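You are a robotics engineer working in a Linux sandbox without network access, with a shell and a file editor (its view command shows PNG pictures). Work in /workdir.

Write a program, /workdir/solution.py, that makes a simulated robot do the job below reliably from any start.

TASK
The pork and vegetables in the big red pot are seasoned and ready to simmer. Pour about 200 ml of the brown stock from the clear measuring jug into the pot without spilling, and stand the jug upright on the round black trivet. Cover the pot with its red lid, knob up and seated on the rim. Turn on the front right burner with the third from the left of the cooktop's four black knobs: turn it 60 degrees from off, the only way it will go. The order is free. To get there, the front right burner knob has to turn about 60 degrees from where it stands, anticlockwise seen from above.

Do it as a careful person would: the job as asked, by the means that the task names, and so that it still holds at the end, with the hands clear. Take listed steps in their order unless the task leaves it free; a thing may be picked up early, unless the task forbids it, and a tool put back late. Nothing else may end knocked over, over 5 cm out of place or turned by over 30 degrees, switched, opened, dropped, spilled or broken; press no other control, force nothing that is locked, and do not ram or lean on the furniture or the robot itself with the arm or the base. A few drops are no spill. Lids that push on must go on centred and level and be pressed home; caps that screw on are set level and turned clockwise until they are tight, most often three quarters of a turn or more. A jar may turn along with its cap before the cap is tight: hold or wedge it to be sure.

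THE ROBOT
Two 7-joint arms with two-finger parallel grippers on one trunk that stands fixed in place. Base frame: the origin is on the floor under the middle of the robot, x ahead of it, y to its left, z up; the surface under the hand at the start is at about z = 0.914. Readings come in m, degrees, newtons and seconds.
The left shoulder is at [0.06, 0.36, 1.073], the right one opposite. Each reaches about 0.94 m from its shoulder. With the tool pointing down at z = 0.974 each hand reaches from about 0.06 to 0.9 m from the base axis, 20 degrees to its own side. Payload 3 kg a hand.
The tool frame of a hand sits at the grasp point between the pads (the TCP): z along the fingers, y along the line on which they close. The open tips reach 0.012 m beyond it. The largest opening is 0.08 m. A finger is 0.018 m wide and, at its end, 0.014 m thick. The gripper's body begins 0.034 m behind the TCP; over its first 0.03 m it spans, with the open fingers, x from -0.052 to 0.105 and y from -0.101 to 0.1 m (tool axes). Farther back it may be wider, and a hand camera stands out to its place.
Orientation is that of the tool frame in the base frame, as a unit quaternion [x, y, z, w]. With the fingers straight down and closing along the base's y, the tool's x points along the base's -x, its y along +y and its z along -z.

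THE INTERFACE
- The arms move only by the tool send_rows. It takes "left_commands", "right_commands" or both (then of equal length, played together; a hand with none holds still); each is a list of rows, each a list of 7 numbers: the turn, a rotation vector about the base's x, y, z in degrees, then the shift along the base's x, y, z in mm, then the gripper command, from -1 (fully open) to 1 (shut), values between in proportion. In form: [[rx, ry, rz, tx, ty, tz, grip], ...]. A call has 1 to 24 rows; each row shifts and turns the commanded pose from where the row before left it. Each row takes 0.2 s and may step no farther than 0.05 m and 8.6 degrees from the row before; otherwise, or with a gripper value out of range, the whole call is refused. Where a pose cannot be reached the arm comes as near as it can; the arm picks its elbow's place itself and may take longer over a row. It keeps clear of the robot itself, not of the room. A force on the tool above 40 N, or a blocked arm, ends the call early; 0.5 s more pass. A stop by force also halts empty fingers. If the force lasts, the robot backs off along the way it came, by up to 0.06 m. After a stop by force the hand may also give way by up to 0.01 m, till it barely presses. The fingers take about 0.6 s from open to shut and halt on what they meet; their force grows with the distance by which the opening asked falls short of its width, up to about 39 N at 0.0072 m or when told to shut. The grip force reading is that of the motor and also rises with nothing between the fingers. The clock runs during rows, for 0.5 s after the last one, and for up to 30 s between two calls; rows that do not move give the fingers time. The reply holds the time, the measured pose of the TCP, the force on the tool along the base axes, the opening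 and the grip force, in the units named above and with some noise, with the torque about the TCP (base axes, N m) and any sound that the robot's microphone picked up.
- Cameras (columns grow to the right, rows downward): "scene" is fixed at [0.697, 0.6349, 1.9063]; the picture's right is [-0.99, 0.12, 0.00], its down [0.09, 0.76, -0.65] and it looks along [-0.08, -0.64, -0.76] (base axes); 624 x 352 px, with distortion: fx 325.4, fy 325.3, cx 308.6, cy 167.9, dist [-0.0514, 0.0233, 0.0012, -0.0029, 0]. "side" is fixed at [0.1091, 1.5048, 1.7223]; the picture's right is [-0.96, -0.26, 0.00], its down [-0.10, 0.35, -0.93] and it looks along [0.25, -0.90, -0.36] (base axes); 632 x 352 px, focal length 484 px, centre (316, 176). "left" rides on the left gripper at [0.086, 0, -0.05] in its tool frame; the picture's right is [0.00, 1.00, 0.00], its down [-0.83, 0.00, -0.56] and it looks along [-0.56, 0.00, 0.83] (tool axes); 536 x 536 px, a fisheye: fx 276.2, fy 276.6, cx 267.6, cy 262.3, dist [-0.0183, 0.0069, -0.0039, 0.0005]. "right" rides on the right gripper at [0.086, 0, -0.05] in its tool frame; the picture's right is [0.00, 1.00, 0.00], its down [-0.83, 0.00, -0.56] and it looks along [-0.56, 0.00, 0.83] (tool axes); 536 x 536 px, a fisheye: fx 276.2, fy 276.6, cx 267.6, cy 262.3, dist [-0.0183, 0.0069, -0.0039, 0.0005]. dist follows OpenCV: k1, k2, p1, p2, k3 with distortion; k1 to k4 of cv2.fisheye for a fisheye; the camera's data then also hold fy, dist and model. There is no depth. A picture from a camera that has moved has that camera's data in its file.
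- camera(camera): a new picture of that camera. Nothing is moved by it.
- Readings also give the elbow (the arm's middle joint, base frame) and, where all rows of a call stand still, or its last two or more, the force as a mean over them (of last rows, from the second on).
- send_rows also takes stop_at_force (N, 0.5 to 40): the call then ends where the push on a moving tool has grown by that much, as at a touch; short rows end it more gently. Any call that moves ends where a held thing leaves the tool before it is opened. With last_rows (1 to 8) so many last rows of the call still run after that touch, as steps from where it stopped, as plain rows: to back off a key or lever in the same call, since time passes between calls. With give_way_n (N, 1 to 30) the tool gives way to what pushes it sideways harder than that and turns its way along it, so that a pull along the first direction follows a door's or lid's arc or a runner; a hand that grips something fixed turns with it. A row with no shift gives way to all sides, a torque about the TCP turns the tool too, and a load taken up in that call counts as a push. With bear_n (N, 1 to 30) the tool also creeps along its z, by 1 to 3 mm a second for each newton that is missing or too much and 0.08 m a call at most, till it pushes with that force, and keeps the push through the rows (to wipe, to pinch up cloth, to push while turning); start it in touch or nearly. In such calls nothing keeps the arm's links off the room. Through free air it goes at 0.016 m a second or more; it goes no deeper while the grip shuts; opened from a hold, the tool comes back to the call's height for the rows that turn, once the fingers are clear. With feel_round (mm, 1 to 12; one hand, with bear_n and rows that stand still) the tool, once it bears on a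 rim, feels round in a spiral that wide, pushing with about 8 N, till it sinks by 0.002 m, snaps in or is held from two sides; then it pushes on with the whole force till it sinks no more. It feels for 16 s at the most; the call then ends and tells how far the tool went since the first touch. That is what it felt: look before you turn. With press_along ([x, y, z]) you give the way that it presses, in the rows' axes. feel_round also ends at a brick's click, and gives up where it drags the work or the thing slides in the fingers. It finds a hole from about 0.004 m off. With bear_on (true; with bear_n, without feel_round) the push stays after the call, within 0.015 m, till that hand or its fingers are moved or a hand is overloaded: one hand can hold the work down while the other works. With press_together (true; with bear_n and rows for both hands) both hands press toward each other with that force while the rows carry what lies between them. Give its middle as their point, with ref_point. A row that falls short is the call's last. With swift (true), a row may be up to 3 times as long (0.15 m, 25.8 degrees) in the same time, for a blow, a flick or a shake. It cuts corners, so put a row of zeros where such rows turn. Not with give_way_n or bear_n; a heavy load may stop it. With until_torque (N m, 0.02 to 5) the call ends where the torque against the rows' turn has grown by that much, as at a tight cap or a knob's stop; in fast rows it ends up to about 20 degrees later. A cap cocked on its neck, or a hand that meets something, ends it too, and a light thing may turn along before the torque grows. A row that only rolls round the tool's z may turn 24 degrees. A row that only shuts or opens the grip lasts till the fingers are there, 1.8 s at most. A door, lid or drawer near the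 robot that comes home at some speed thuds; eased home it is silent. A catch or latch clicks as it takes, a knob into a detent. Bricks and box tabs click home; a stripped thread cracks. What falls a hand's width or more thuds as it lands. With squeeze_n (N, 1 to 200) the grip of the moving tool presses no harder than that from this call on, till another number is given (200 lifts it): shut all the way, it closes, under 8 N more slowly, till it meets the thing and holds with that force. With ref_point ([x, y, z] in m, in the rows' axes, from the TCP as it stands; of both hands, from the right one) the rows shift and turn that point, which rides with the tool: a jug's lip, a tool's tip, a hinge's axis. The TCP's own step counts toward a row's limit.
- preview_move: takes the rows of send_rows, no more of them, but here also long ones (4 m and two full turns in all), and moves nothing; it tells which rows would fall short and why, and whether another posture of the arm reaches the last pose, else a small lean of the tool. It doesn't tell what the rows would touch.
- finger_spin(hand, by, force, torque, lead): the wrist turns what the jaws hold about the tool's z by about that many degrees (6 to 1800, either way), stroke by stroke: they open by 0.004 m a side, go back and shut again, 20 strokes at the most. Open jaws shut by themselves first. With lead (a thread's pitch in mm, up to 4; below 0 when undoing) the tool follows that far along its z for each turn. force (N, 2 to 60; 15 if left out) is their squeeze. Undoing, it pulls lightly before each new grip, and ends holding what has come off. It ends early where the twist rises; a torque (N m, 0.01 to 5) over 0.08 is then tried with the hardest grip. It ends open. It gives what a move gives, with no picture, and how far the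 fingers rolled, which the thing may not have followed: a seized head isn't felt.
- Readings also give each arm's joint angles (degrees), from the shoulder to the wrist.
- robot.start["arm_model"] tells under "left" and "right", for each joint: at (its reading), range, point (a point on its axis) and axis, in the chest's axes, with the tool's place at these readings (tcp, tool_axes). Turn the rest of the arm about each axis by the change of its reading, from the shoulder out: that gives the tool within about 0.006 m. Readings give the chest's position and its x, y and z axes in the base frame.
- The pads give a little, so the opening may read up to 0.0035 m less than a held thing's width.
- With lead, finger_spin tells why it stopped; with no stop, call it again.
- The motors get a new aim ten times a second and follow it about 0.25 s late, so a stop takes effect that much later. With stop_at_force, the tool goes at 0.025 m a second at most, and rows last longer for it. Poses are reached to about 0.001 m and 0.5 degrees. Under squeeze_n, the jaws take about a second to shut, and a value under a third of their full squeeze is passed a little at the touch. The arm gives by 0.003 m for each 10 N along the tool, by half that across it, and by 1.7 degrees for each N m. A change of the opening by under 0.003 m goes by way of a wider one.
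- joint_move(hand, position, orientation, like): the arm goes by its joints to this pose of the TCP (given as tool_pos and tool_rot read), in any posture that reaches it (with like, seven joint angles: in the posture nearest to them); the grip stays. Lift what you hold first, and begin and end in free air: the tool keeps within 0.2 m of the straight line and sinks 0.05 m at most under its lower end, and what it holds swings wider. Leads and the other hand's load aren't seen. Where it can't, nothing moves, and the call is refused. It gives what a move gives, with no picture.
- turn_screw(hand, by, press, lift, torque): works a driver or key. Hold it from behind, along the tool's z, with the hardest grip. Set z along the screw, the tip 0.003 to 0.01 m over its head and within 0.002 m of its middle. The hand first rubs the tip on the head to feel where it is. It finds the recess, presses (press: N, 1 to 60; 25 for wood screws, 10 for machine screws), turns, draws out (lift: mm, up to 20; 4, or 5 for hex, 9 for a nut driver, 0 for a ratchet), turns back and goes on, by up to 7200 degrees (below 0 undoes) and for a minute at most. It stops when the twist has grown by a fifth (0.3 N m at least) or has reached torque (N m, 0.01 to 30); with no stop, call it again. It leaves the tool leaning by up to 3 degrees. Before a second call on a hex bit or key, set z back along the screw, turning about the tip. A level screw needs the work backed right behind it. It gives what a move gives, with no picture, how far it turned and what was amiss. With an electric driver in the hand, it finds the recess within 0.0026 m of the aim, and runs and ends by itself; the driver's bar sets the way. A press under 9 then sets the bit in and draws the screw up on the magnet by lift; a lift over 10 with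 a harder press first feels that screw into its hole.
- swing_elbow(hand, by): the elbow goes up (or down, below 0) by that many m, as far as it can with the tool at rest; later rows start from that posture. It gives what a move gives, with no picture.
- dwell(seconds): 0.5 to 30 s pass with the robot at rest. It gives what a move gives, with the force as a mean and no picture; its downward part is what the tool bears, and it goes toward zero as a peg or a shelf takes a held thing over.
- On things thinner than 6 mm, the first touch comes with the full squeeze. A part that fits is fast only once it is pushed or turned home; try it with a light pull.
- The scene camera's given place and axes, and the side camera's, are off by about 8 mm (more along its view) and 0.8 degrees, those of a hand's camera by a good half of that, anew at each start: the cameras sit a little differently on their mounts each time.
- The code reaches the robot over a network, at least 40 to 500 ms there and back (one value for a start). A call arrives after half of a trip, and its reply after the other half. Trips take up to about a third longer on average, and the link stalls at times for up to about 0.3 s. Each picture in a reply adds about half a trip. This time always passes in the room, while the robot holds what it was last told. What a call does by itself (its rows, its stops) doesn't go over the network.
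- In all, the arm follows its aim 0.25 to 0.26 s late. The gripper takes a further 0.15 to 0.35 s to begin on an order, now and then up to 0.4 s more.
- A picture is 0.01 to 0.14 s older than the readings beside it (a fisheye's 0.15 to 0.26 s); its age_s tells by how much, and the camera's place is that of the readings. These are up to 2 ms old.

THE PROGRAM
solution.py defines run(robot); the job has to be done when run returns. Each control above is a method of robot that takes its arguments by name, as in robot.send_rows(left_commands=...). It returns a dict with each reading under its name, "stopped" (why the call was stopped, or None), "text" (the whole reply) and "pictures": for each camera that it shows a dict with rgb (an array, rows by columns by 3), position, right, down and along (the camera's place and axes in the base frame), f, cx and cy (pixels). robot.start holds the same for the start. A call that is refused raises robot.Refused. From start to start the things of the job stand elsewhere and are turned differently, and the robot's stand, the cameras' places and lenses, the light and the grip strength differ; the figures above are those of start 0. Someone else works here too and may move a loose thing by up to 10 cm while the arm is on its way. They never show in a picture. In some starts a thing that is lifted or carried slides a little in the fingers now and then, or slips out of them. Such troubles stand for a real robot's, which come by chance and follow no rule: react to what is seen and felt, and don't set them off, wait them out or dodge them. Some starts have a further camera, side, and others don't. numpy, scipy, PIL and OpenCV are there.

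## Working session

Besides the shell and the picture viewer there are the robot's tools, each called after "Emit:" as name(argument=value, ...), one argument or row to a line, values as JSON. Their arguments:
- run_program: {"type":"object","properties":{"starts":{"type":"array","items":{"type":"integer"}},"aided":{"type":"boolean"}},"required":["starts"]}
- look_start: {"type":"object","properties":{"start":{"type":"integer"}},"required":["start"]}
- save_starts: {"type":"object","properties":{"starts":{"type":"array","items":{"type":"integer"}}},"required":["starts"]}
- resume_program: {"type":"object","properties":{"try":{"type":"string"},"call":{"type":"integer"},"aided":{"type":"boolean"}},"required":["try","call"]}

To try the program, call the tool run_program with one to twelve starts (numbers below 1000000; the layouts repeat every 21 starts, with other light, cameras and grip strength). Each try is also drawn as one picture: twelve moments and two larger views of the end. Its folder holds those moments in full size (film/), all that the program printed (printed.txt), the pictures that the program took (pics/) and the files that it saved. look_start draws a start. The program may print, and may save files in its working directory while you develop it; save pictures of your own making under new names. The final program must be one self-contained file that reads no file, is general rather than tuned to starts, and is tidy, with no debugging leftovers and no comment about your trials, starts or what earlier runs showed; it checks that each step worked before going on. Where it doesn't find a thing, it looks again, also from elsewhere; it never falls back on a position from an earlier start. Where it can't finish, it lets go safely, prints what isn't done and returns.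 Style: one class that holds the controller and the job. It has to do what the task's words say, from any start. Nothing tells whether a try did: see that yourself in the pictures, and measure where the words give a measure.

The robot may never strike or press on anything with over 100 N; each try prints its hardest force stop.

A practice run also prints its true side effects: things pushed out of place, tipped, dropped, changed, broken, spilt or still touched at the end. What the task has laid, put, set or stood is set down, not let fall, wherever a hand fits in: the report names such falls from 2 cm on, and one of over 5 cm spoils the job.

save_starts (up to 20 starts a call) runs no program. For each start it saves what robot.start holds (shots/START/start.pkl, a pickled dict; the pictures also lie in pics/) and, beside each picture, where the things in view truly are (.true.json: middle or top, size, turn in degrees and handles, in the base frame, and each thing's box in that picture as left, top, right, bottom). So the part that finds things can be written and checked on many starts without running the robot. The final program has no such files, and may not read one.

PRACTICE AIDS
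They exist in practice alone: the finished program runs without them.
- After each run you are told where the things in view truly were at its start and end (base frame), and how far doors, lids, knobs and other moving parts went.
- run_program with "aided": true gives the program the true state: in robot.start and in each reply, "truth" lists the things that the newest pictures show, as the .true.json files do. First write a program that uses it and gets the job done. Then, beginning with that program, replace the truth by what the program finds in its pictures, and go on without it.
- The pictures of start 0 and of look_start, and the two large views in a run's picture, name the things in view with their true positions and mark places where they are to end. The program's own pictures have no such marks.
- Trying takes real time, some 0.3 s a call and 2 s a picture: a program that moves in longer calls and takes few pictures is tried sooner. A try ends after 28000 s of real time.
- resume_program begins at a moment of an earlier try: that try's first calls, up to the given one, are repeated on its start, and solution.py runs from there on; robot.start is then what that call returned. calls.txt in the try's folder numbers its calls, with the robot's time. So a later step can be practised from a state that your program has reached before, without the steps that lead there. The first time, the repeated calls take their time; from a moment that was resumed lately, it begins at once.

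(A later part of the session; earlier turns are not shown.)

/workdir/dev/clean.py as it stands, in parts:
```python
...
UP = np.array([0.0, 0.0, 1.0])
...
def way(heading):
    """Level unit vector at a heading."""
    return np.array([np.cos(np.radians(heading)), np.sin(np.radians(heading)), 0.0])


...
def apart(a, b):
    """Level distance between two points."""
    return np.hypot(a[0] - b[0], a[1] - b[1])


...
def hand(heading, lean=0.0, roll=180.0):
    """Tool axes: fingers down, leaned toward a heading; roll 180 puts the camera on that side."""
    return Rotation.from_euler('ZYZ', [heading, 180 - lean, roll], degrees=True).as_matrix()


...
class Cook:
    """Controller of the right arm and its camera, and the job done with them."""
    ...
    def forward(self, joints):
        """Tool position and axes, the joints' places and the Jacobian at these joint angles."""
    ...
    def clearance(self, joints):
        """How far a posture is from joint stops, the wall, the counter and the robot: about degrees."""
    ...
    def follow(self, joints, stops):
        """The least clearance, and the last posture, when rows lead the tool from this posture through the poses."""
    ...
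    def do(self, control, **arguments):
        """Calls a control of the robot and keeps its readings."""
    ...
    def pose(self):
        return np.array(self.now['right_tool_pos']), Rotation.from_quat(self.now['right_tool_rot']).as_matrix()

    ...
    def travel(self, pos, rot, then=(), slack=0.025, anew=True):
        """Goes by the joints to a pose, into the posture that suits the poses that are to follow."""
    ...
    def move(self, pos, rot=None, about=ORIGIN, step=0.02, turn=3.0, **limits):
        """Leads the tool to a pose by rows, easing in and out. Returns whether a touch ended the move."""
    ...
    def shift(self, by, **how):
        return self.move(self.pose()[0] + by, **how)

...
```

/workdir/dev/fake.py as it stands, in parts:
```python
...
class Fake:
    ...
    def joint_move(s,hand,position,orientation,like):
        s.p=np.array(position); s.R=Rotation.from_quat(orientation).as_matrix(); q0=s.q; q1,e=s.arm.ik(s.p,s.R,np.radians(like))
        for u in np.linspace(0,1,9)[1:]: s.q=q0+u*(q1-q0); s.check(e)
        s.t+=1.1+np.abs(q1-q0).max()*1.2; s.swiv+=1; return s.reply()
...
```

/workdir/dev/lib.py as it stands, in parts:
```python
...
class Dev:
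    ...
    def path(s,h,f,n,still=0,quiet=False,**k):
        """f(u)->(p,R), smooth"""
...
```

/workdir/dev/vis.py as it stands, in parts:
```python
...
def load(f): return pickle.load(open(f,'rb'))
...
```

Emit:
run_program(
  starts=[316,317,318,320,321,322],
)

```text
start 316: the program ran to its end; ended at 260 s after 182 calls; force stops 0; side effects: none; picture: runs/015_start316/film.png
truly, at the start (base frame, m): stock jug middle [0.461, -0.063, 0.986], turned -62.0 degrees; cast iron pot middle [0.85, -0.35, 0.999], turned -98.0 degrees; trivet middle [0.468, 0.365, 0.923], turned -92.0 degrees; pot lid middle [0.45, -0.341, 0.948], turned 3.0 degrees; red pot rim top [0.85, -0.35, 1.054], turned -90.0 degrees; front right burner knob middle [0.669, -0.228, 0.925], turned to 0.0 degrees (shut 0.0, open 150.0); rear right burner knob middle [0.669, -0.328, 0.925], turned to 0.0 degrees (shut 0.0, open 150.0); smoked pork chunk middle [0.81, -0.338, 0.965], turned -90.0 degrees
truly, at the end (base frame, m): stock jug middle [0.457, 0.362, 1.004], turned -160.0 degrees; cast iron pot middle [0.85, -0.35, 0.999], turned -98.0 degrees; trivet middle [0.468, 0.365, 0.923], turned -92.0 degrees; pot lid middle [0.45, -0.341, 0.948], turned 3.0 degrees; red pot rim top [0.85, -0.35, 1.054], turned -90.0 degrees; front right burner knob middle [0.669, -0.228, 0.925], turned to 0.0 degrees (shut 0.0, open 150.0); black pepper cap middle [0.675, 0.385, 0.995], turned -70.0 degrees; coarse salt cap middle [0.685, 0.29, 0.989], turned -78.0 degrees; black pepper jar middle [0.675, 0.385, 0.957], turned -70.0 degrees; coarse salt jar middle [0.685, 0.29, 0.954], turned -78.0 degrees; top drawer middle [0.578, 0.401, 0.784], slid to 0.0 (shut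 0.0, open 0.475); garlic powder cap middle [0.69, 0.475, 0.995], turned -85.0 degrees; rear left burner knob middle [0.669, 0.157, 0.925], turned to 0.0 degrees (shut 0.0, open 150.0); garlic powder jar middle [0.69, 0.475, 0.957], turned -85.0 degrees; oven mode dial middle [0.317, 0.02, 0.812], turned to 0.0 degrees (shut 0.0, open 270.0); front left burner knob middle [0.669, 0.057, 0.925], turned to 0.0 degrees (shut 0.0, open 150.0)
truly, parts that move: front right burner knob turns from 0 (shut) to 150 (open) degrees: 0 at the start, 0 to 0 on the way, 0 at the end; rear right burner knob turns from 0 (shut) to 150 (open) degrees: 0 at the start, 0 to 0 on the way, 0 at the end; front left burner knob turns from 0 (shut) to 150 (open) degrees: 0 at the start, 0 to 0 on the way, 0 at the end; rear left burner knob turns from 0 (shut) to 150 (open) degrees: 0 at the start, 0 to 0 on the way, 0 at the end; oven mode dial turns from 0 (shut) to 270 (open) degrees: 0 at the start, 0 to 0 on the way, 0 at the end; oven temperature dial turns from 0 (shut) to 260 (open) degrees: 0 at the start, 0 to 0 on the way, 0 at the end; pepper mill crank turns from 0 (shut) to 360 (open) degrees: 0 at the start, 0 to 0 on the way, 0 at the end; top drawer slides from 0 (shut) to 475 (open) mm: 0 at the start, 0 to 0 on the way, 0 at the end
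Poured 200 ml.
#164 REFUSED joint_move after 0 s: it found no way there; nothing moved
Trouble: it found no way there; nothing moved.
#166 REFUSED joint_move after 1 s: it found no way there; nothing moved
Trouble: it found no way there; nothing moved.
#168 REFUSED joint_move after 0 s: it found no way there; nothing moved
Trouble: it found no way there; nothing moved.
#170 REFUSED joint_move after 0 s: it found no way there; nothing moved
Trouble: it found no way there; nothing moved.
#172 REFUSED joint_move after 0 s: it found no way there; nothing moved
Trouble: it found no way there; nothing moved.
#174 REFUSED joint_move after 0 s: it found no way there; nothing moved
Trouble: it found no way there; nothing moved.
#176 REFUSED joint_move after 1 s: it found no way there; nothing moved
Trouble: it found no way there; nothing moved.
#178 REFUSED joint_move after 0 s: it found no way there; nothing moved
Trouble: it found no way there; nothing moved.
#180 REFUSED joint_move after 0 s: it found no way there; nothing moved
Trouble: it found no way there; nothing moved.
#182 REFUSED joint_move after 0 s: it found no way there; nothing moved
Trouble: it found no way there; nothing moved.
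Not done: standing the jug on the trivet, covering the pot, turning on the burner.

start 317: the program ran to its end; ended at 358 s after 217 calls; force stops 0; side effects: none; picture: runs/015_start317/film.png
truly, at the start (base frame, m): stock jug middle [0.471, -0.088, 0.986], turned 59.0 degrees; cast iron pot middle [0.9, -0.4, 0.999], turned -98.0 degrees; trivet middle [0.53, 0.268, 0.923], turned -8.0 degrees; pot lid middle [0.523, -0.454, 0.948], turned 169.0 degrees; red pot rim top [0.9, -0.4, 1.054], turned -90.0 degrees; front right burner knob middle [0.719, -0.278, 0.925], turned to 0.0 degrees (shut 0.0, open 150.0)
truly, at the end (base frame, m): stock jug middle [0.517, 0.266, 1.004], turned -167.0 degrees; cast iron pot middle [0.9, -0.4, 0.999], turned -98.0 degrees; trivet middle [0.53, 0.268, 0.923], turned -8.0 degrees; pot lid middle [0.902, -0.4, 1.084], turned -140.0 degrees; red pot rim top [0.9, -0.4, 1.054], turned -90.0 degrees; front right burner knob middle [0.719, -0.278, 0.925], turned to 59.9 degrees (shut 0.0, open 150.0); rear right burner knob middle [0.719, -0.378, 0.925], turned to 0.0 degrees (shut 0.0, open 150.0); front left burner knob middle [0.719, 0.007, 0.925], turned to 0.0 degrees (shut 0.0, open 150.0)
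truly, parts that move: front right burner knob turns from 0 (shut) to 150 (open) degrees: 0 at the start, 0 to 59.9 on the way, 59.9 at the end; rear right burner knob turns from 0 (shut) to 150 (open) degrees: 0 at the start, 0 to 0 on the way, 0 at the end; front left burner knob turns from 0 (shut) to 150 (open) degrees: 0 at the start, 0 to 0 on the way, 0 at the end; rear left burner knob turns from 0 (shut) to 150 (open) degrees: 0 at the start, 0 to 0 on the way, 0 at the end; oven mode dial turns from 0 (shut) to 270 (open) degrees: 0 at the start, 0 to 0 on the way, 0 at the end; oven temperature dial turns from 0 (shut) to 260 (open) degrees: 0 at the start, 0 to 0 on the way, 0 at the end; pepper mill crank turns from 0 (shut) to 360 (open) degrees: 0 at the start, 0 to 0 on the way, 0 at the end; top drawer slides from 0 (shut) to 475 (open) mm: 0 at the start, 0 to 0 on the way, 0 at the end
Poured 207 ml.
The job is done.

start 318: the program ran to its end; ended at 334 s after 214 calls; force stops 0; side effects: none; picture: runs/015_start318/film.png
truly, at the start (base frame, m): stock jug middle [0.474, -0.166, 0.986], turned -80.0 degrees; cast iron pot middle [0.9, -0.45, 0.999], turned -97.0 degrees; trivet middle [0.535, 0.24, 0.923], turned -155.0 degrees; pot lid middle [0.507, -0.504, 0.948], turned 87.0 degrees; red pot rim top [0.9, -0.45, 1.054], turned -90.0 degrees; front right burner knob middle [0.719, -0.328, 0.925], turned to 0.0 degrees (shut 0.0, open 150.0)
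truly, at the end (base frame, m): stock jug middle [0.512, 0.235, 1.004], turned -168.0 degrees; cast iron pot middle [0.9, -0.45, 0.999], turned -97.0 degrees; trivet middle [0.535, 0.24, 0.923], turned -155.0 degrees; pot lid middle [0.902, -0.45, 1.084], turned 142.0 degrees; red pot rim top [0.9, -0.45, 1.054], turned -90.0 degrees; front right burner knob middle [0.719, -0.328, 0.925], turned to 60.5 degrees (shut 0.0, open 150.0); front left burner knob middle [0.719, -0.043, 0.925], turned to 0.0 degrees (shut 0.0, open 150.0); saucepan lid middle [0.865, -0.064, 1.059], turned 45.0 degrees
truly, parts that move: front right burner knob turns from 0 (shut) to 150 (open) degrees: 0 at the start, 0 to 60.5 on the way, 60.5 at the end; rear right burner knob turns from 0 (shut) to 150 (open) degrees: 0 at the start, 0 to 0 on the way, 0 at the end; front left burner knob turns from 0 (shut) to 150 (open) degrees: 0 at the start, 0 to 0 on the way, 0 at the end; rear left burner knob turns from 0 (shut) to 150 (open) degrees: 0 at the start, 0 to 0 on the way, 0 at the end; oven mode dial turns from 0 (shut) to 270 (open) degrees: 0 at the start, 0 to 0 on the way, 0 at the end; oven temperature dial turns from 0 (shut) to 260 (open) degrees: 0 at the start, 0 to 0 on the way, 0 at the end; pepper mill crank turns from 0 (shut) to 360 (open) degrees: 0 at the start, 0 to 0 on the way, 0 at the end; top drawer slides from 0 (shut) to 475 (open) mm: 0 at the start, 0 to 0 on the way, 0 at the end
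Poured 208 ml.
The job is done.

start 320: the program ran to its end; ended at 332 s after 209 calls; force stops 0; side effects: none; picture: runs/015_start320/film.png
truly, at the start (base frame, m): stock jug middle [0.563, -0.114, 0.986], turned -139.0 degrees; cast iron pot middle [0.9, -0.4, 0.999], turned -98.0 degrees; trivet middle [0.55, 0.222, 0.923], turned -165.0 degrees; pot lid middle [0.54, -0.371, 0.948], turned -90.0 degrees; red pot rim top [0.9, -0.4, 1.054], turned -90.0 degrees; front right burner knob middle [0.719, -0.278, 0.925], turned to 0.0 degrees (shut 0.0, open 150.0); rear right burner knob middle [0.719, -0.378, 0.925], turned to 0.0 degrees (shut 0.0, open 150.0)
truly, at the end (base frame, m): stock jug middle [0.538, 0.22, 1.004], turned -170.0 degrees; cast iron pot middle [0.9, -0.4, 0.999], turned -98.0 degrees; trivet middle [0.55, 0.222, 0.923], turned -165.0 degrees; pot lid middle [0.9, -0.401, 1.084], turned -49.0 degrees; red pot rim top [0.9, -0.4, 1.054], turned -90.0 degrees; front right burner knob middle [0.719, -0.278, 0.925], turned to 60.4 degrees (shut 0.0, open 150.0); rear right burner knob middle [0.719, -0.378, 0.925], turned to 0.0 degrees (shut 0.0, open 150.0); front left burner knob middle [0.719, 0.007, 0.925], turned to 0.0 degrees (shut 0.0, open 150.0)
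truly, parts that move: front right burner knob turns from 0 (shut) to 150 (open) degrees: 0 at the start, 0 to 60.4 on the way, 60.4 at the end; rear right burner knob turns from 0 (shut) to 150 (open) degrees: 0 at the start, 0 to 0 on the way, 0 at the end; front left burner knob turns from 0 (shut) to 150 (open) degrees: 0 at the start, 0 to 0 on the way, 0 at the end; rear left burner knob turns from 0 (shut) to 150 (open) degrees: 0 at the start, 0 to 0 on the way, 0 at the end; oven mode dial turns from 0 (shut) to 270 (open) degrees: 0 at the start, 0 to 0 on the way, 0 at the end; oven temperature dial turns from 0 (shut) to 260 (open) degrees: 0 at the start, 0 to 0 on the way, 0 at the end; pepper mill crank turns from 0 (shut) to 360 (open) degrees: 0 at the start, 0 to 0 on the way, 0 at the end; top drawer slides from 0 (shut) to 475 (open) mm: 0 at the start, 0 to 0 on the way, 0 at the end
Poured 204 ml.
The job is done.

start 321: the program ran to its end; ended at 365 s after 213 calls; force stops 0; side effects: none; picture: runs/015_start321/film.png
truly, at the start (base frame, m): stock jug middle [0.437, -0.045, 0.986], turned -11.0 degrees; cast iron pot middle [0.85, -0.35, 0.999], turned -97.0 degrees; trivet middle [0.495, 0.334, 0.923], turned 99.0 degrees; pot lid middle [0.49, -0.321, 0.948], turned -90.0 degrees; red pot rim top [0.85, -0.35, 1.054], turned -90.0 degrees; front right burner knob middle [0.669, -0.228, 0.925], turned to 0.0 degrees (shut 0.0, open 150.0); saucepan lid middle [0.815, 0.036, 1.059], turned 45.0 degrees
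truly, at the end (base frame, m): stock jug middle [0.482, 0.328, 1.004], turned -162.0 degrees; cast iron pot middle [0.85, -0.35, 0.999], turned -97.0 degrees; trivet middle [0.495, 0.334, 0.923], turned 99.0 degrees; pot lid middle [0.85, -0.351, 1.084], turned -52.0 degrees; red pot rim top [0.85, -0.35, 1.054], turned -90.0 degrees; front right burner knob middle [0.669, -0.228, 0.925], turned to 60.0 degrees (shut 0.0, open 150.0); rear right burner knob middle [0.669, -0.328, 0.925], turned to 0.0 degrees (shut 0.0, open 150.0); wooden spatula middle [0.789, -0.152, 0.923], turned 3.0 degrees; saucepan lid middle [0.815, 0.036, 1.059], turned 45.0 degrees; front left burner knob middle [0.669, 0.057, 0.925], turned to 0.0 degrees (shut 0.0, open 150.0)
truly, parts that move: front right burner knob turns from 0 (shut) to 150 (open) degrees: 0 at the start, 0 to 60 on the way, 60 at the end; rear right burner knob turns from 0 (shut) to 150 (open) degrees: 0 at the start, 0 to 0 on the way, 0 at the end; front left burner knob turns from 0 (shut) to 150 (open) degrees: 0 at the start, 0 to 0 on the way, 0 at the end; rear left burner knob turns from 0 (shut) to 150 (open) degrees: 0 at the start, 0 to 0 on the way, 0 at the end; oven mode dial turns from 0 (shut) to 270 (open) degrees: 0 at the start, 0 to 0 on the way, 0 at the end; oven temperature dial turns from 0 (shut) to 260 (open) degrees: 0 at the start, 0 to 0 on the way, 0 at the end; pepper mill crank turns from 0 (shut) to 360 (open) degrees: 0 at the start, 0 to 0 on the way, 0 at the end; top drawer slides from 0 (shut) to 475 (open) mm: 0 at the start, 0 to 0 on the way, 0 at the end
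Poured 207 ml.
The job is done.

start 322: the program ran to its end; ended at 348 s after 216 calls; force stops 0; side effects: none; picture: runs/015_start322/film.png
truly, at the start (base frame, m): stock jug middle [0.416, -0.1, 0.986], turned 68.0 degrees; cast iron pot middle [0.85, -0.4, 0.999], turned -98.0 degrees; trivet middle [0.472, 0.199, 0.923], turned 83.0 degrees; pot lid middle [0.49, -0.371, 0.948], turned -90.0 degrees; red pot rim top [0.85, -0.4, 1.054], turned -90.0 degrees; front right burner knob middle [0.669, -0.278, 0.925], turned to 0.0 degrees (shut 0.0, open 150.0)
truly, at the end (base frame, m): stock jug middle [0.46, 0.195, 1.004], turned -166.0 degrees; cast iron pot middle [0.85, -0.4, 0.999], turned -98.0 degrees; trivet middle [0.472, 0.199, 0.923], turned 83.0 degrees; pot lid middle [0.851, -0.401, 1.084], turned -49.0 degrees; red pot rim top [0.85, -0.4, 1.054], turned -90.0 degrees; front right burner knob middle [0.669, -0.278, 0.925], turned to 59.4 degrees (shut 0.0, open 150.0); rear right burner knob middle [0.669, -0.378, 0.925], turned to 0.0 degrees (shut 0.0, open 150.0); front left burner knob middle [0.669, 0.007, 0.925], turned to 0.0 degrees (shut 0.0, open 150.0); saucepan lid middle [0.815, -0.014, 1.059], turned 45.0 degrees; wooden spatula middle [0.789, -0.202, 0.923], turned 3.0 degrees
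truly, parts that move: front right burner knob turns from 0 (shut) to 150 (open) degrees: 0 at the start, 0 to 59.4 on the way, 59.4 at the end; rear right burner knob turns from 0 (shut) to 150 (open) degrees: 0 at the start, 0 to 0 on the way, 0 at the end; front left burner knob turns from 0 (shut) to 150 (open) degrees: 0 at the start, 0 to 0 on the way, 0 at the end; rear left burner knob turns from 0 (shut) to 150 (open) degrees: 0 at the start, 0 to 0 on the way, 0 at the end; oven mode dial turns from 0 (shut) to 270 (open) degrees: 0 at the start, 0 to 0 on the way, 0 at the end; oven temperature dial turns from 0 (shut) to 260 (open) degrees: 0 at the start, 0 to 0 on the way, 0 at the end; pepper mill crank turns from 0 (shut) to 360 (open) degrees: 0 at the start, 0 to 0 on the way, 0 at the end; top drawer slides from 0 (shut) to 475 (open) mm: 0 at the start, 0 to 0 on the way, 0 at the end
Poured 212 ml.
The job is done.
```

```bash
cd /workdir; awk '/>> stand_jug/{p=1} p' runs/015_start316/log.txt | grep -v dwel | cut -c1-250 | head -50; sed -n '160,166p' runs/015_start316/calls.txt | cut -c1-500
```

```text
>> stand_jug [0]
#132 195.9 3093+9 join 0.5408 -0.2990 1.2885 F [0.0, 0.3, -4.9] M [0.0, 0.1, 0.02] mF  g 43.2 w 0.0221 q [   6  -36    3  140  -26   29 -145] elb -0.369   
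#133 199.0 3102+16 send 0.4930 -0.0514 1.2752 F [0.4, 0.9, -3.7] M [-0.01, 0.15, 0.0] mF  g 43.3 w 0.0221 q [  10  -29   25  134  -28   28 -128] elb -0.340   
#134 202.2 3118+12 send 0.4439 0.1940 1.2635 F [0.1, -0.4, -4.7] M [-0.06, 0.08, 0.01] mF  g 42.4 w 0.0221 q [   3    0   57  107  -58   39 -105] elb -0.288   
>> feel_jug []
   == weigh [] [4.075, -0.1379] 
    snap_18_stand_jug
   == candidates [] [[0.605, [0.4686, 0.3656, 0.914]], [0.041, [0.5195, 0.3953, 0.914]], [0.028, [0.4512, 0.4444, 0.914]]] 
#145 217.8 3174+12 send 0.4420 0.2590 1.1618 F [0.5, 1.1, -5.0] M [-0.06, 0.07, -0.01] mF  g 43.0 w 0.0221 q [ 17  21  54 101 -84  49 -88] elb -0.251   
>> feel_jug []
   == weigh [] [4.0162, -0.1187] 
>> confirm ['trivet']
    snap_19_confirm
   == fit confirm [0.4684, 0.3657, 0.914] tilt [ 0. -0.] agree 0.69
>> set_down_jug []
#156 232.7 3223+7 send 0.4623 0.3642 1.1455 F [-0.9, -0.7, -2.9] M [-0.05, 0.17, 0.01] mF  g 43.2 w 0.0221 q [ 35  42  48  74 -94  59 -91] elb -0.159   
#157 235.5 3231+9 send 0.4647 0.3654 1.1086 F [-0.1, 0.0, -1.6] M [-0.01, 0.02, -0.01] mF  g 42.6 w 0.0221 q [ 36  44  46  76 -96  58 -88] elb -0.159  stopped in row 10 (right hand): the force on the tool changed by as much as was asked; the commande
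#158 238.1 3240+10 send 0.4242 0.3506 1.0891 F [0.3, 0.8, -2.7] M [-0.05, 0.11, 0.01] mF  g 43.4 w 0.0221 q [  40   37   40   90 -113   61  -67] elb -0.164   
#159 240.3 3250+8 send 0.4243 0.3504 1.0890 F [-0.5, 0.5, -2.1] M [0.0, 0.07, 0.03] mF [-0.51, -0.23, -0.79] g 43.1 w 0.0221 q [  40   37   40   90 -113   61  -67] elb -0.164   
#160 243.1 3257+12 send 0.3898 0.3369 1.0592 F [-0.7, -0.1, -3.4] M [-0.08, 0.21, 0.0] mF  g 42.7 w 0.0221 q [  46   36   35   99 -127   74  -51] elb -0.152   
#161 245.3 3269+10 send 0.3897 0.3369 1.0590 F [-0.6, -0.5, -2.3] M [0.02, 0.23, 0.02] mF [-0.04, 0.06, -0.64] g 43.3 w 0.0221 q [  46   36   35   99 -127   75  -51] elb -0.152   
#162 246.5 3279+3 send 0.3896 0.3369 1.0591 F [-0.2, 0.0, -0.7] M [0.0, 0.0, -0.04] mF [0.01, 0.01, -0.9] g 0.0 w 0.0502 q [  46   36   35   99 -127   75  -51] elb -0.152   
#163 249.2 3282+6 send 0.3464 0.3214 1.0597 F [-0.2, -0.3, -0.2] M [0.01, 0.01, -0.05] mF  g 0.1 w 0.0502 q [  20   63   76  108 -154  100  -69] elb -0.183   
#164 REFUSED joint_move after 0 s: it found no way there; nothing moved
Trouble: it found no way there; nothing moved.
>> recover []
#166 REFUSED joint_move after 1 s: it found no way there; nothing moved
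Trouble: it found no way there; nothing moved.
>> recover []
#168 REFUSED joint_move after 0 s: it found no way there; nothing moved
Trouble: it found no way there; nothing moved.
>> recover []
#170 REFUSED joint_move after 0 s: it found no way there; nothing moved
Trouble: it found no way there; nothing moved.
>> recover []
#172 REFUSED joint_move after 0 s: it found no way there; nothing moved
Trouble: it found no way there; nothing moved.
>> recover []
#174 REFUSED joint_move after 0 s: it found no way there; nothing moved
Trouble: it found no way there; nothing moved.
>> recover []
#176 REFUSED joint_move after 1 s: it found no way there; nothing moved
Trouble: it found no way there; nothing moved.
>> recover []
#178 REFUSED joint_move after 0 s: it found no way there; nothing moved
Trouble: it found no way there; nothing moved.
>> recover []
#180 REFUSED joint_move after 0 s: it found no way there; nothing moved
Trouble: it found no way there; nothing moved.
>> recover []
160 243.1 s send_rows
161 245.3 s send_rows
162 246.5 s send_rows
163 249.2 s send_rows
164 250.4 s dwell
165 251.7 s dwell
166 252.9 s dwell
```

View /workdir/runs/015_start316/film.png

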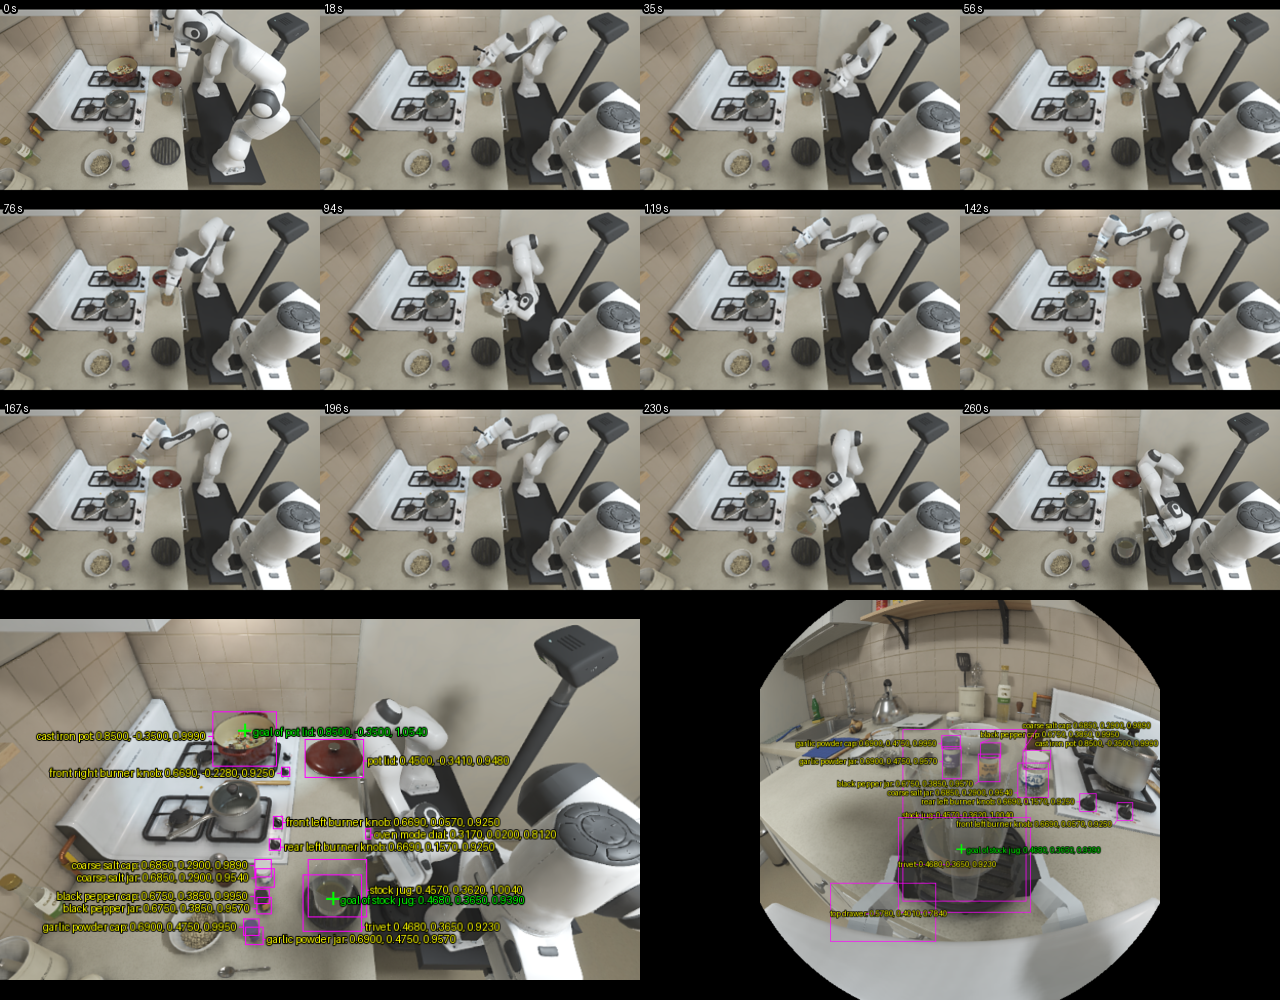

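```bash
cd /workdir; sed -n 1,200p dev/fake2.py; ls shots | head -30
```

```text
"""kinematic + logic test with truth in place of vision: fake2.py jitter movechance [starts]"""
import sys,io,contextlib,time,numpy as np
sys.path.insert(0,'/workdir/dev')
from fake import Fake
G={'_FAKE':True}; exec(open('/workdir/dev/clean.py').read()+open('/workdir/dev/spy2.py').read(),G)
globals().update({k:v for k,v in G.items() if not k.startswith('__')})
class World(Fake):
    def __init__(s,n,jit,seed,chance):
        super().__init__(n,jit,seed); T=s.truth; t=T['stock jug']; s.rng=np.random.default_rng(seed+1000); s.chance=chance
        f=lambda c:np.array([c[0],c[1],COUNTER])
        s.obj={'jug':[f(t['centre']-0.0145*way(t['yaw'])),tipped(t['yaw']+180)],'lid':[f(T['pot lid']['centre']),np.eye(3)],'trivet':[f(T['trivet']['centre']),np.eye(3)],'pot':[f(T['red pot rim']['top']),np.eye(3)]}
        s.obj['knob']=[s.obj['pot'][0]+[-0.181,0.122,0],tipped(135)]; s.inhand=None; s.ml=0; s.hook=s.sync; s.moved=set(); s.calls=0
    def sync(s,p,R):
        if s.inhand:
            n,a,b=s.inhand; s.obj[n]=[p+R@a if n!='knob' else s.obj[n][0],R@b]
            if n=='jug': s.ml=max(s.ml,26*(facing(R@b)[1]-55))
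        elif s.chance:
            for n in('jug','lid'):
                d=np.linalg.norm(s.obj[n][0]+0.1*UP-p)
                if n not in s.moved and d<0.25 and s.rng.random()<s.chance and s.obj[n][0][2]<COUNTER+0.005:
                    pot=s.obj['pot'][0]; c=s.obj[n][0]+s.rng.uniform(0.03,0.1)*way(s.rng.uniform(0,360)); c[0]=np.clip(c[0],pot[0]-0.45,pot[0]-0.29); c[1]=max(c[1],pot[1]-0.054); s.obj[n][0]=c; s.moved.add(n); print('!!!! moved',n)
    def reply(s):
        r=super().reply(); s.calls+=1; r['text']=''
        if s.inhand:
            n=s.inhand[0]; r['right_gripper_width']={'jug':0.022,'lid':0.053,'knob':0.01}[n]; W={'jug':6-0.00981*s.ml,'lid':16.6,'knob':0}[n]; r['right_mean force']=[0,0,-W]
            if n=='jug': r['right_moment']=s.R[:,1]*W*0.0016*(facing(s.obj[n][1])[1]-52)
        return r
    def send_rows(s,right_commands=None,left_commands=None,**k):
        rows=right_commands or []; stop=None
        if rows and rows[0][6]==1 and not s.inhand:
            for n,g in(('jug',JUG_GRASP),('lid',0.06*UP),('knob',0.027*UP)):
                o,A=s.obj[n]
                if np.linalg.norm(o+A@g-s.p)<0.008: s.inhand=n,s.R.T@(o-s.p),s.R.T@A
        if rows and rows[0][6]<1: s.inhand=None
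        if s.inhand and 'stop_at_force' in k and s.inhand[0]!='knob':
            n,a,b=s.inhand; o=s.obj[n][0]; floor=COUNTER+(0.018*(apart(o,s.obj['trivet'][0])<0.09) if n=='jug' else 0.136*(apart(o,s.obj['pot'][0])<0.02))
            low=(o+s.obj[n][1]@JUG_TOE*(n=='jug'))[2]; fall=-sum(r[5] for r in rows)/1000
            if low-fall<floor: rows=[[x*(low-floor)/fall for x in r[:6]]+[r[6]] for r in rows]; stop='touch'
        r=super().send_rows(rows); r['stopped']=stop; return r
def name_of(rings): return next(n for n,r in RINGS.items() if np.allclose(r[0].colour,rings[0].colour))
class Blind(Cook):
    def look(s): s.do('dwell',seconds=0.5); return {}
    def calibrate(s,p): return 100
    def third_knob(s,p): return s.w.obj['knob'][0]
    def candidates(s,p,rings,near,reach,count=3):
        f=s.w.obj[name_of(rings)][0]; return [(float(np.abs(f-near)[:2].max()<reach),f.copy())]
    def fit(s,p,rings,foot,loose=False):
        f=s.w.obj[name_of(rings)][0]; return (f.copy(),np.eye(3),1.0) if apart(f,foot)<0.008 else (foot,np.eye(3),0.0)
    def jug_heading(s,p,f): return facing(s.w.obj['jug'][1])[0],9
    def knob_heading(s,p,f): return facing(s.w.obj['knob'][1])[0]
if __name__=='__main__':
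    jit,chance=map(float,sys.argv[1:3]); quiet=len(sys.argv)!=4
    for n in map(int,sys.argv[3:]) if len(sys.argv)>3 else range(21):
        w=World(n%21,jit,n,chance); c=Blind(G['_Spy'](w)); c.w=w; buf=io.StringIO(); t0=time.time()
        with contextlib.redirect_stdout(buf): c.work()
        o=w.obj; L=buf.getvalue().split('\n')
        ok=apart(o['jug'][0],o['trivet'][0])<0.01 and apart(o['lid'][0],o['pot'][0])<0.003 and abs(wrap(facing(o['knob'][1])[0]-195))<3 and 185<w.ml<215
        print(n,'OK' if ok else 'FAIL','t%.0f c%d cpu%.0f'%(w.t,w.calls,time.time()-t0),' '.join('%s %.3g'%kv for kv in w.worst.items()),[l[:60] for l in L if 'Trouble' in l or 'Not done' in l or '!!' in l] or '')
        if not quiet: open('/tmp/fake.log','w').write(buf.getvalue())
0
1
10
11
12
13
14
15
16
17
18
19
2
20
21
22
23
24
25
26
27
28
29
3
30
31
32
33
34
35
```

```bash
cd /workdir; cat > dev/g1.py <<'E'
import sys, pickle, re, glob, numpy as np
sys.path.insert(0,'dev')
import clean as C
class R: pass
r=R(); r.start=pickle.load(open('shots/1/start.pkl','rb')); c=C.Cook(r)
np.set_printoptions(precision=3,suppress=True,linewidth=200)
print(np.degrees(c.limits).round().tolist()); print(c.pivots)
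for q in ([40,37,40,90,-113,61,-67],[46,36,35,99,-127,75,-51],[20,63,76,108,-154,100,-69]):
    q=np.radians(q); tip,rot,pl,_=c.forward(q)
    print('clear %.1f'%c.clearance(q),'tip',tip,'elbow',pl[3],'wrist',pl[4],'j7',pl[6], 'dist to left shoulder', np.linalg.norm(pl[[4,6],:2]-[0.06,0.36],axis=1))
# all logs: closest approach of j5 and j7 to the left shoulder axis, and jumps of posture in rows
for f in sorted(glob.glob('runs/01[45]*/log.txt')):
    best=(9,); prev=None; out=[]
    for l in open(f):
        m=re.match(r'#(\d+) .*? (send|join|dwel) .* q \[(.*?)\]',l)
        if not m: continue
        q=np.radians([float(x) for x in m.group(3).split()]); tip,rot,pl,_=c.forward(q)
        d=np.linalg.norm(pl[[4,6],:2]-[0.06,0.36],axis=1)
        if d.min()<best[0]: best=(d.min(),m.group(1),d,pl[4],pl[6])
        if prev is not None and m.group(2)=='send':
            e,qq=c.follow(prev,[c.forward(prev)[:2],(tip,rot)])
            if np.abs(qq-q).max()>0.15: out.append((m.group(1),np.degrees(q-qq).round().astype(int).tolist(),'clear %.0f->%.0f'%(c.clearance(qq),c.clearance(q))))
        prev=q
    print(f,best); 
    for o in out: print('     ',o)
E
python dev/g1.py
```

```text
[[-164.0, 164.0], [-99.0, 99.0], [-164.0, 164.0], [6.0, 174.0], [-164.0, 164.0], [-33.0, 179.0], [-209.0, 119.0]]
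[[ 0.06  -0.36   1.073]
 [ 0.06  -0.36   1.073]
 [-0.134 -0.375  1.322]
 [-0.069 -0.373  1.373]
 [ 0.305 -0.356  1.492]
 [ 0.305 -0.356  1.492]
 [ 0.393 -0.352  1.385]]
clear 29.7 tip [0.417 0.353 1.088] elbow [ 0.21  -0.165  1.287] wrist [0.27  0.207 1.176] j7 [0.327 0.317 1.115] dist to left shoulder [0.259 0.271]
clear 20.4 tip [0.391 0.335 1.063] elbow [ 0.193 -0.154  1.289] wrist [0.22  0.198 1.117] j7 [0.297 0.3   1.063] dist to left shoulder [0.228 0.245]
clear 10.0 tip [0.349 0.322 1.067] elbow [ 0.306 -0.185  1.199] wrist [0.183 0.173 1.096] j7 [0.255 0.288 1.066] dist to left shoulder [0.223 0.208]
runs/014_start206/log.txt (np.float64(0.2432150113398365), '109', array([0.243, 0.357]), array([0.224, 0.181, 1.122]), array([0.318, 0.112, 1.045]))
runs/014_start210/log.txt (np.float64(0.2887129942056533), '156', array([0.296, 0.289]), array([0.204, 0.101, 1.187]), array([0.293, 0.19 , 1.129]))
runs/014_start214/log.txt (np.float64(0.27566828224135753), '143', array([0.276, 0.313]), array([0.274, 0.186, 1.128]), array([0.362, 0.276, 1.069]))
runs/014_start218/log.txt (np.float64(0.2587680667650126), '57', array([0.259, 0.352]), array([0.178, 0.13 , 1.116]), array([0.289, 0.094, 1.042]))
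runs/015_start316/log.txt (np.float64(0.20822177512364393), '163', array([0.223, 0.208]), array([0.183, 0.173, 1.096]), array([0.255, 0.288, 1.066]))
      ('65', [28, -31, -38, 3, 21, -23, -11], 'clear 12->22')
      ('163', [-27, 31, 39, 4, -30, 21, -19], 'clear 15->10')
runs/015_start317/log.txt (np.float64(0.2704797109677173), '162', array([0.27 , 0.279]), array([0.206, 0.132, 1.102]), array([0.3  , 0.218, 1.047]))
runs/015_start318/log.txt (np.float64(0.28549102286236283), '159', array([0.285, 0.29 ]), array([0.204, 0.113, 1.114]), array([0.299, 0.196, 1.056]))
runs/015_start320/log.txt (np.float64(0.3053900319159112), '156', array([0.305, 0.317]), array([0.228, 0.105, 1.12 ]), array([0.324, 0.183, 1.058]))
runs/015_start321/log.txt (np.float64(0.21103296109615924), '56', array([0.211, 0.323]), array([0.19 , 0.194, 1.119]), array([0.292, 0.136, 1.045]))
runs/015_start322/log.txt (np.float64(0.25744980484802055), '56', array([0.257, 0.368]), array([0.215, 0.154, 1.122]), array([0.299, 0.08 , 1.04 ]))
```

```bash
cd /workdir; grep -E '^#(5[5-9]|6[0-9]) |^>>' runs/015_start316/log.txt | sed -n '1,40p' | sed 's/ F \[.* w / w /' | cut -c1-170; cat dev/fake.py | head -70
```

```text
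>> survey [0]
>> pour_stock [0]
>> study_jug []
>> seek ['jug']
>> spin_jug []
>> confirm ['jug']
>> study_jug []
>> seek ['jug']
#55  83.5  213+4 join 0.3324 0.0098 1.1250 w 0.08 q [ 13 -24  54 134 -37  67 -74] elb -0.314   
#56  84.7  216+2 join 0.3423 0.0244 1.1234 w 0.08 q [  3 -15  66 127 -45  79 -63] elb -0.287   
#57  86.6  219+3 join 0.3510 0.0397 1.1205 w 0.08 q [ -1  20  84 116 -67 112 -44] elb -0.280   
>> confirm ['jug']
#58  87.7  222+3 dwel 0.3509 0.0399 1.1216 w 0.08 q [ -1  20  84 116 -67 112 -44] elb -0.280   
#60  90.2  227+4 send 0.3582 0.0336 1.0399 w 0.08 q [ 26  34  58 117 -83 131 -32] elb -0.203   
>> confirm ['jug']
#61  91.3  232+2 dwel 0.3581 0.0335 1.0402 w 0.08 q [ 26  34  58 117 -83 131 -32] elb -0.203   
#63  93.8  236+4 send 0.3880 0.0069 1.0412 w 0.08 q [ 20  31  60 122 -85 126 -33] elb -0.223   
#64  96.0  240+7 send 0.3881 0.0073 1.0411 w 0.0221 q [ 20  31  60 122 -85 126 -33] elb -0.224   
>> raise_jug []
#65  99.4  247+13 send 0.4562 -0.0511 1.0929 w 0.0221 q [-15 -13  68 130 -49  68 -63] elb -0.277   
#66 100.6  260+5 send 0.4614 -0.0562 1.1151 w 0.0221 q [-13 -16  63 129 -46  67 -68] elb -0.277   
#67 102.1  266+6 join 0.4619 -0.0564 1.1151 w 0.0221 q [-19 -20  67 130 -42  64 -70] elb -0.263   
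#68 104.5  271+9 send 0.4710 -0.0636 1.2774 w 0.0221 q [-12 -24  54 113 -32  75 -92] elb -0.277   
#69 105.7  281+5 join 0.4712 -0.0639 1.2772 w 0.0221 q [-18 -28  57 114 -28  73 -95] elb -0.256   
>> feel_jug []
>> confirm ['pot']
>> feel_jug []
>> stand_jug [0]
>> feel_jug []
>> feel_jug []
>> confirm ['trivet']
>> set_down_jug []
>> recover []
>> recover []
>> recover []
>> recover []
>> recover []
>> recover []
>> recover []
>> recover []
import sys,pickle,json,glob,io,contextlib,numpy as np,copy
from scipy.spatial.transform import Rotation
sys.path.insert(0,'dev')
from kin import Arm
class Fake:
    class Refused(Exception): pass
    def __init__(s,n,jit=0,seed=0):
        s.start=pickle.load(open(f'shots/{n}/start.pkl','rb')); s.arm=Arm(s.start,'right'); s.q=np.radians(s.start['right_joint angles']); s.p,s.R=s.arm.fk(s.q)[:2]; s.t=0; s.w=0.08
        s.truth={}
        for f in glob.glob(f'shots/{n}/pics/*.true.json'):
            for t in json.load(open(f))['things']: s.truth[t['name']]=t
        rng=np.random.default_rng(seed)
        if jit:
            pot=s.truth['red pot rim']['top']
            for k in('stock jug','pot lid','trivet'):
                t=s.truth[k]; a=rng.uniform(0,6.3); d=np.array([np.cos(a),np.sin(a),0])*jit; c=t['centre']+d
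                c[0]=np.clip(c[0],pot[0]-0.45,pot[0]-0.29); c[1]=max(c[1],pot[1]-0.054); d=c-t['centre']; t['centre']=list(c)
                if 'handles' in t: t['handles']=[list(t['handles'][0]+d)]
            s.truth['stock jug']['yaw']=rng.uniform(-180,180)
        s.start['truth']=list(s.truth.values()); s.worst=dict(m=99,elb=0,err=0,post=9,left=9,hand=9); s.swiv=0; s.hook=None
    def reply(s):
        p,R,P,A=s.arm.fk(s.q)
        if s.hook: s.hook(p,R)
        return {'clock':s.t,'right_tool_pos':list(p),'right_tool_rot':list(Rotation.from_matrix(R).as_quat()),'right_joint angles':list(np.degrees(s.q)),'right_elbow':list(P[3]),'right_wrist_force':[0,0,0],'right_mean force':[0,0,0],'right_moment':[0,0,0],'right_grasp_force':0,'right_gripper_width':s.w,'stopped':None,'left_tool_pos':[0,0,0],'truth':list(s.truth.values())}
    def check(s,e):
        p,R,P,A=s.arm.fk(s.q); w=s.worst; L=np.linspace(P[3],P[4],5)[:,:2]
        w['m']=min(w['m'],np.degrees(np.minimum(s.q-s.arm.lim[:,0],s.arm.lim[:,1]-s.q).min())); w['elb']=min(w['elb'],P[3][1]); w['err']=max(w['err'],e)
        w['post']=min(w['post'],np.linalg.norm(L,axis=1).min()); w['left']=min(w['left'],np.linalg.norm(L-[0.06,0.36],axis=1).min())
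        C=np.array([[x,y,z] for x in(-0.052,0.052) for y in(-0.1,0.1) for z in(-0.034,-0.1)]+[[0.105,y,-0.05] for y in(-0.03,0.03)])@R.T+p
        w['hand']=min(w['hand'],min(C[:,1].min(),P[4][1]-0.08)-(s.truth['red pot rim']['top'][1]-0.19))
    def send_rows(s,right_commands=None,left_commands=None,**k):
        rows=right_commands or []; assert len(rows)<=24
        for r in rows:
            assert np.linalg.norm(r[:3])<=8.6 and np.linalg.norm(r[3:6])<=50,r
            s.p=s.p+np.array(r[3:6])/1000; s.R=Rotation.from_rotvec(r[:3],degrees=True).as_matrix()@s.R; s.q,e=s.arm.ik(s.p,s.R,s.q,margin=0,it=15); s.check(e); s.w=(1-r[6])*0.04
        s.t+=0.2*len(rows)+0.8; return s.reply()
    def joint_move(s,hand,position,orientation,like):
        s.p=np.array(position); s.R=Rotation.from_quat(orientation).as_matrix(); q0=s.q; q1,e=s.arm.ik(s.p,s.R,np.radians(like))
        for u in np.linspace(0,1,9)[1:]: s.q=q0+u*(q1-q0); s.check(e)
        s.t+=1.1+np.abs(q1-q0).max()*1.2; s.swiv+=1; return s.reply()
    def dwell(s,seconds): s.t+=seconds+0.7; return s.reply()
    def camera(s,camera): s.t+=0.3; return {'truth':list(s.truth.values())}
if __name__=='__main__':
    src=''.join(open(f'dev/{n}.py').read() for n in('head','motion','collect','spy')); G={'FAKE':True,'POUR':(),'SAG':0}; exec(src,G)
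    jit=float(sys.argv[1])
    for n in map(int,sys.argv[2:]) if len(sys.argv)>2 else range(21):
        f=Fake(n,jit,n); spy=G['Spy'](f); c=G['Cook'](spy); spy.cook=c; buf=io.StringIO(); err=''
        def hook(p,R):
            if c.mine=='stock jug' and getattr(c,'held',None) is not None and f.w<0.01:
                J=R@c.held[1]; o=p+R@c.held[0]; t=dict(f.truth['stock jug']); t['centre']=list(o+J@[-0.0145,0,0.072]); t['yaw']=np.degrees(np.arctan2(J[1,0],J[0,0]))+180; f.truth['stock jug']=t
            if c.mine=='pot lid' and f.w<0.01:
                t=dict(f.truth['pot lid']); t['centre']=list(p-[0,0,0.029]); f.truth['pot lid']=t
        f.hook=hook
        with contextlib.redirect_stdout(buf):
            try: c.job()
            except RuntimeError as e: err=str(e)
        print(n,'t %.0f swiv %d'%(f.t,f.swiv),{k:round(float(v),3) for k,v in f.worst.items()},err)
        if len(sys.argv)==3: print(buf.getvalue())
```

```bash
cd /workdir; cat > dev/x1.py <<'E'


def run(robot):
    c = Cook(robot)
    def state(tag):
        q = np.radians(c.now['right_joint angles']); tip, rot, pl, _ = c.forward(q); back = tip - 0.24 * rot[:, 2]
        print(tag, np.round(c.pose()[0], 3), np.round(np.degrees(q)).astype(int), 'back %.3f wrist %.3f' % (apart(back, [0.06, 0.36]), apart(pl[4], [0.06, 0.36])), c.now['stopped'] or '')
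    def probe(pos, rot, like):
        try:
            c.now = robot.joint_move(hand='right', position=list(map(float, pos)), orientation=Rotation.from_matrix(rot).as_quat().tolist(), like=list(map(float, like))); return 'ok'
        except robot.Refused as e:
            return 'REFUSED ' + str(e)[:60]
    rot = hand(20.6, 90)
    for park in (0.25, 0.62, 1.35), (0.0, 0.70, 1.35):
        step = 1000 * (np.array(park) - c.now['left_tool_pos']) / 16
        c.do('send_rows', left_commands=[[0, 0, 0, *step.tolist(), -1]] * 16)
        print('left', c.now['left_joint angles'], c.now['left_elbow'])
        c.travel(np.array([0.45, 0.1, 1.25]), hand(20, 70))
        p0 = np.array([0.39, 0.337, 1.059])
        print(probe(p0 + 0.04 * way(20.6) + 0.08 * UP, rot, [40, 37, 40, 90, -113, 61, -67]))
        print(probe(p0 + 0.04 * way(20.6), rot, [40, 37, 40, 90, -113, 61, -67])); state('start')
        for back in (-0.02, 0.0, 0.01, 0.02, 0.03, 0.045):
            c.move(p0 - back * way(20.6), rot, step=0.012); state('back %.3f' % back)
            q = np.array(c.now['right_joint angles'])
            print('    up 5 mm:', probe(c.pose()[0] + 0.005 * UP, rot, q))
        c.shift(0.075 * UP); state('rows up')
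        print('    up 5 mm:', probe(c.pose()[0] + 0.005 * UP, rot, np.array(c.now['right_joint angles'])))
        c.move(np.array([0.42, 0.2, 1.2]), rot); state('rows away')
        print('    up 5 mm:', probe(c.pose()[0] + 0.005 * UP, rot, np.array(c.now['right_joint angles'])))
E
cat dev/clean.py dev/x1.py > solution.py
```

```text
(no output)
```

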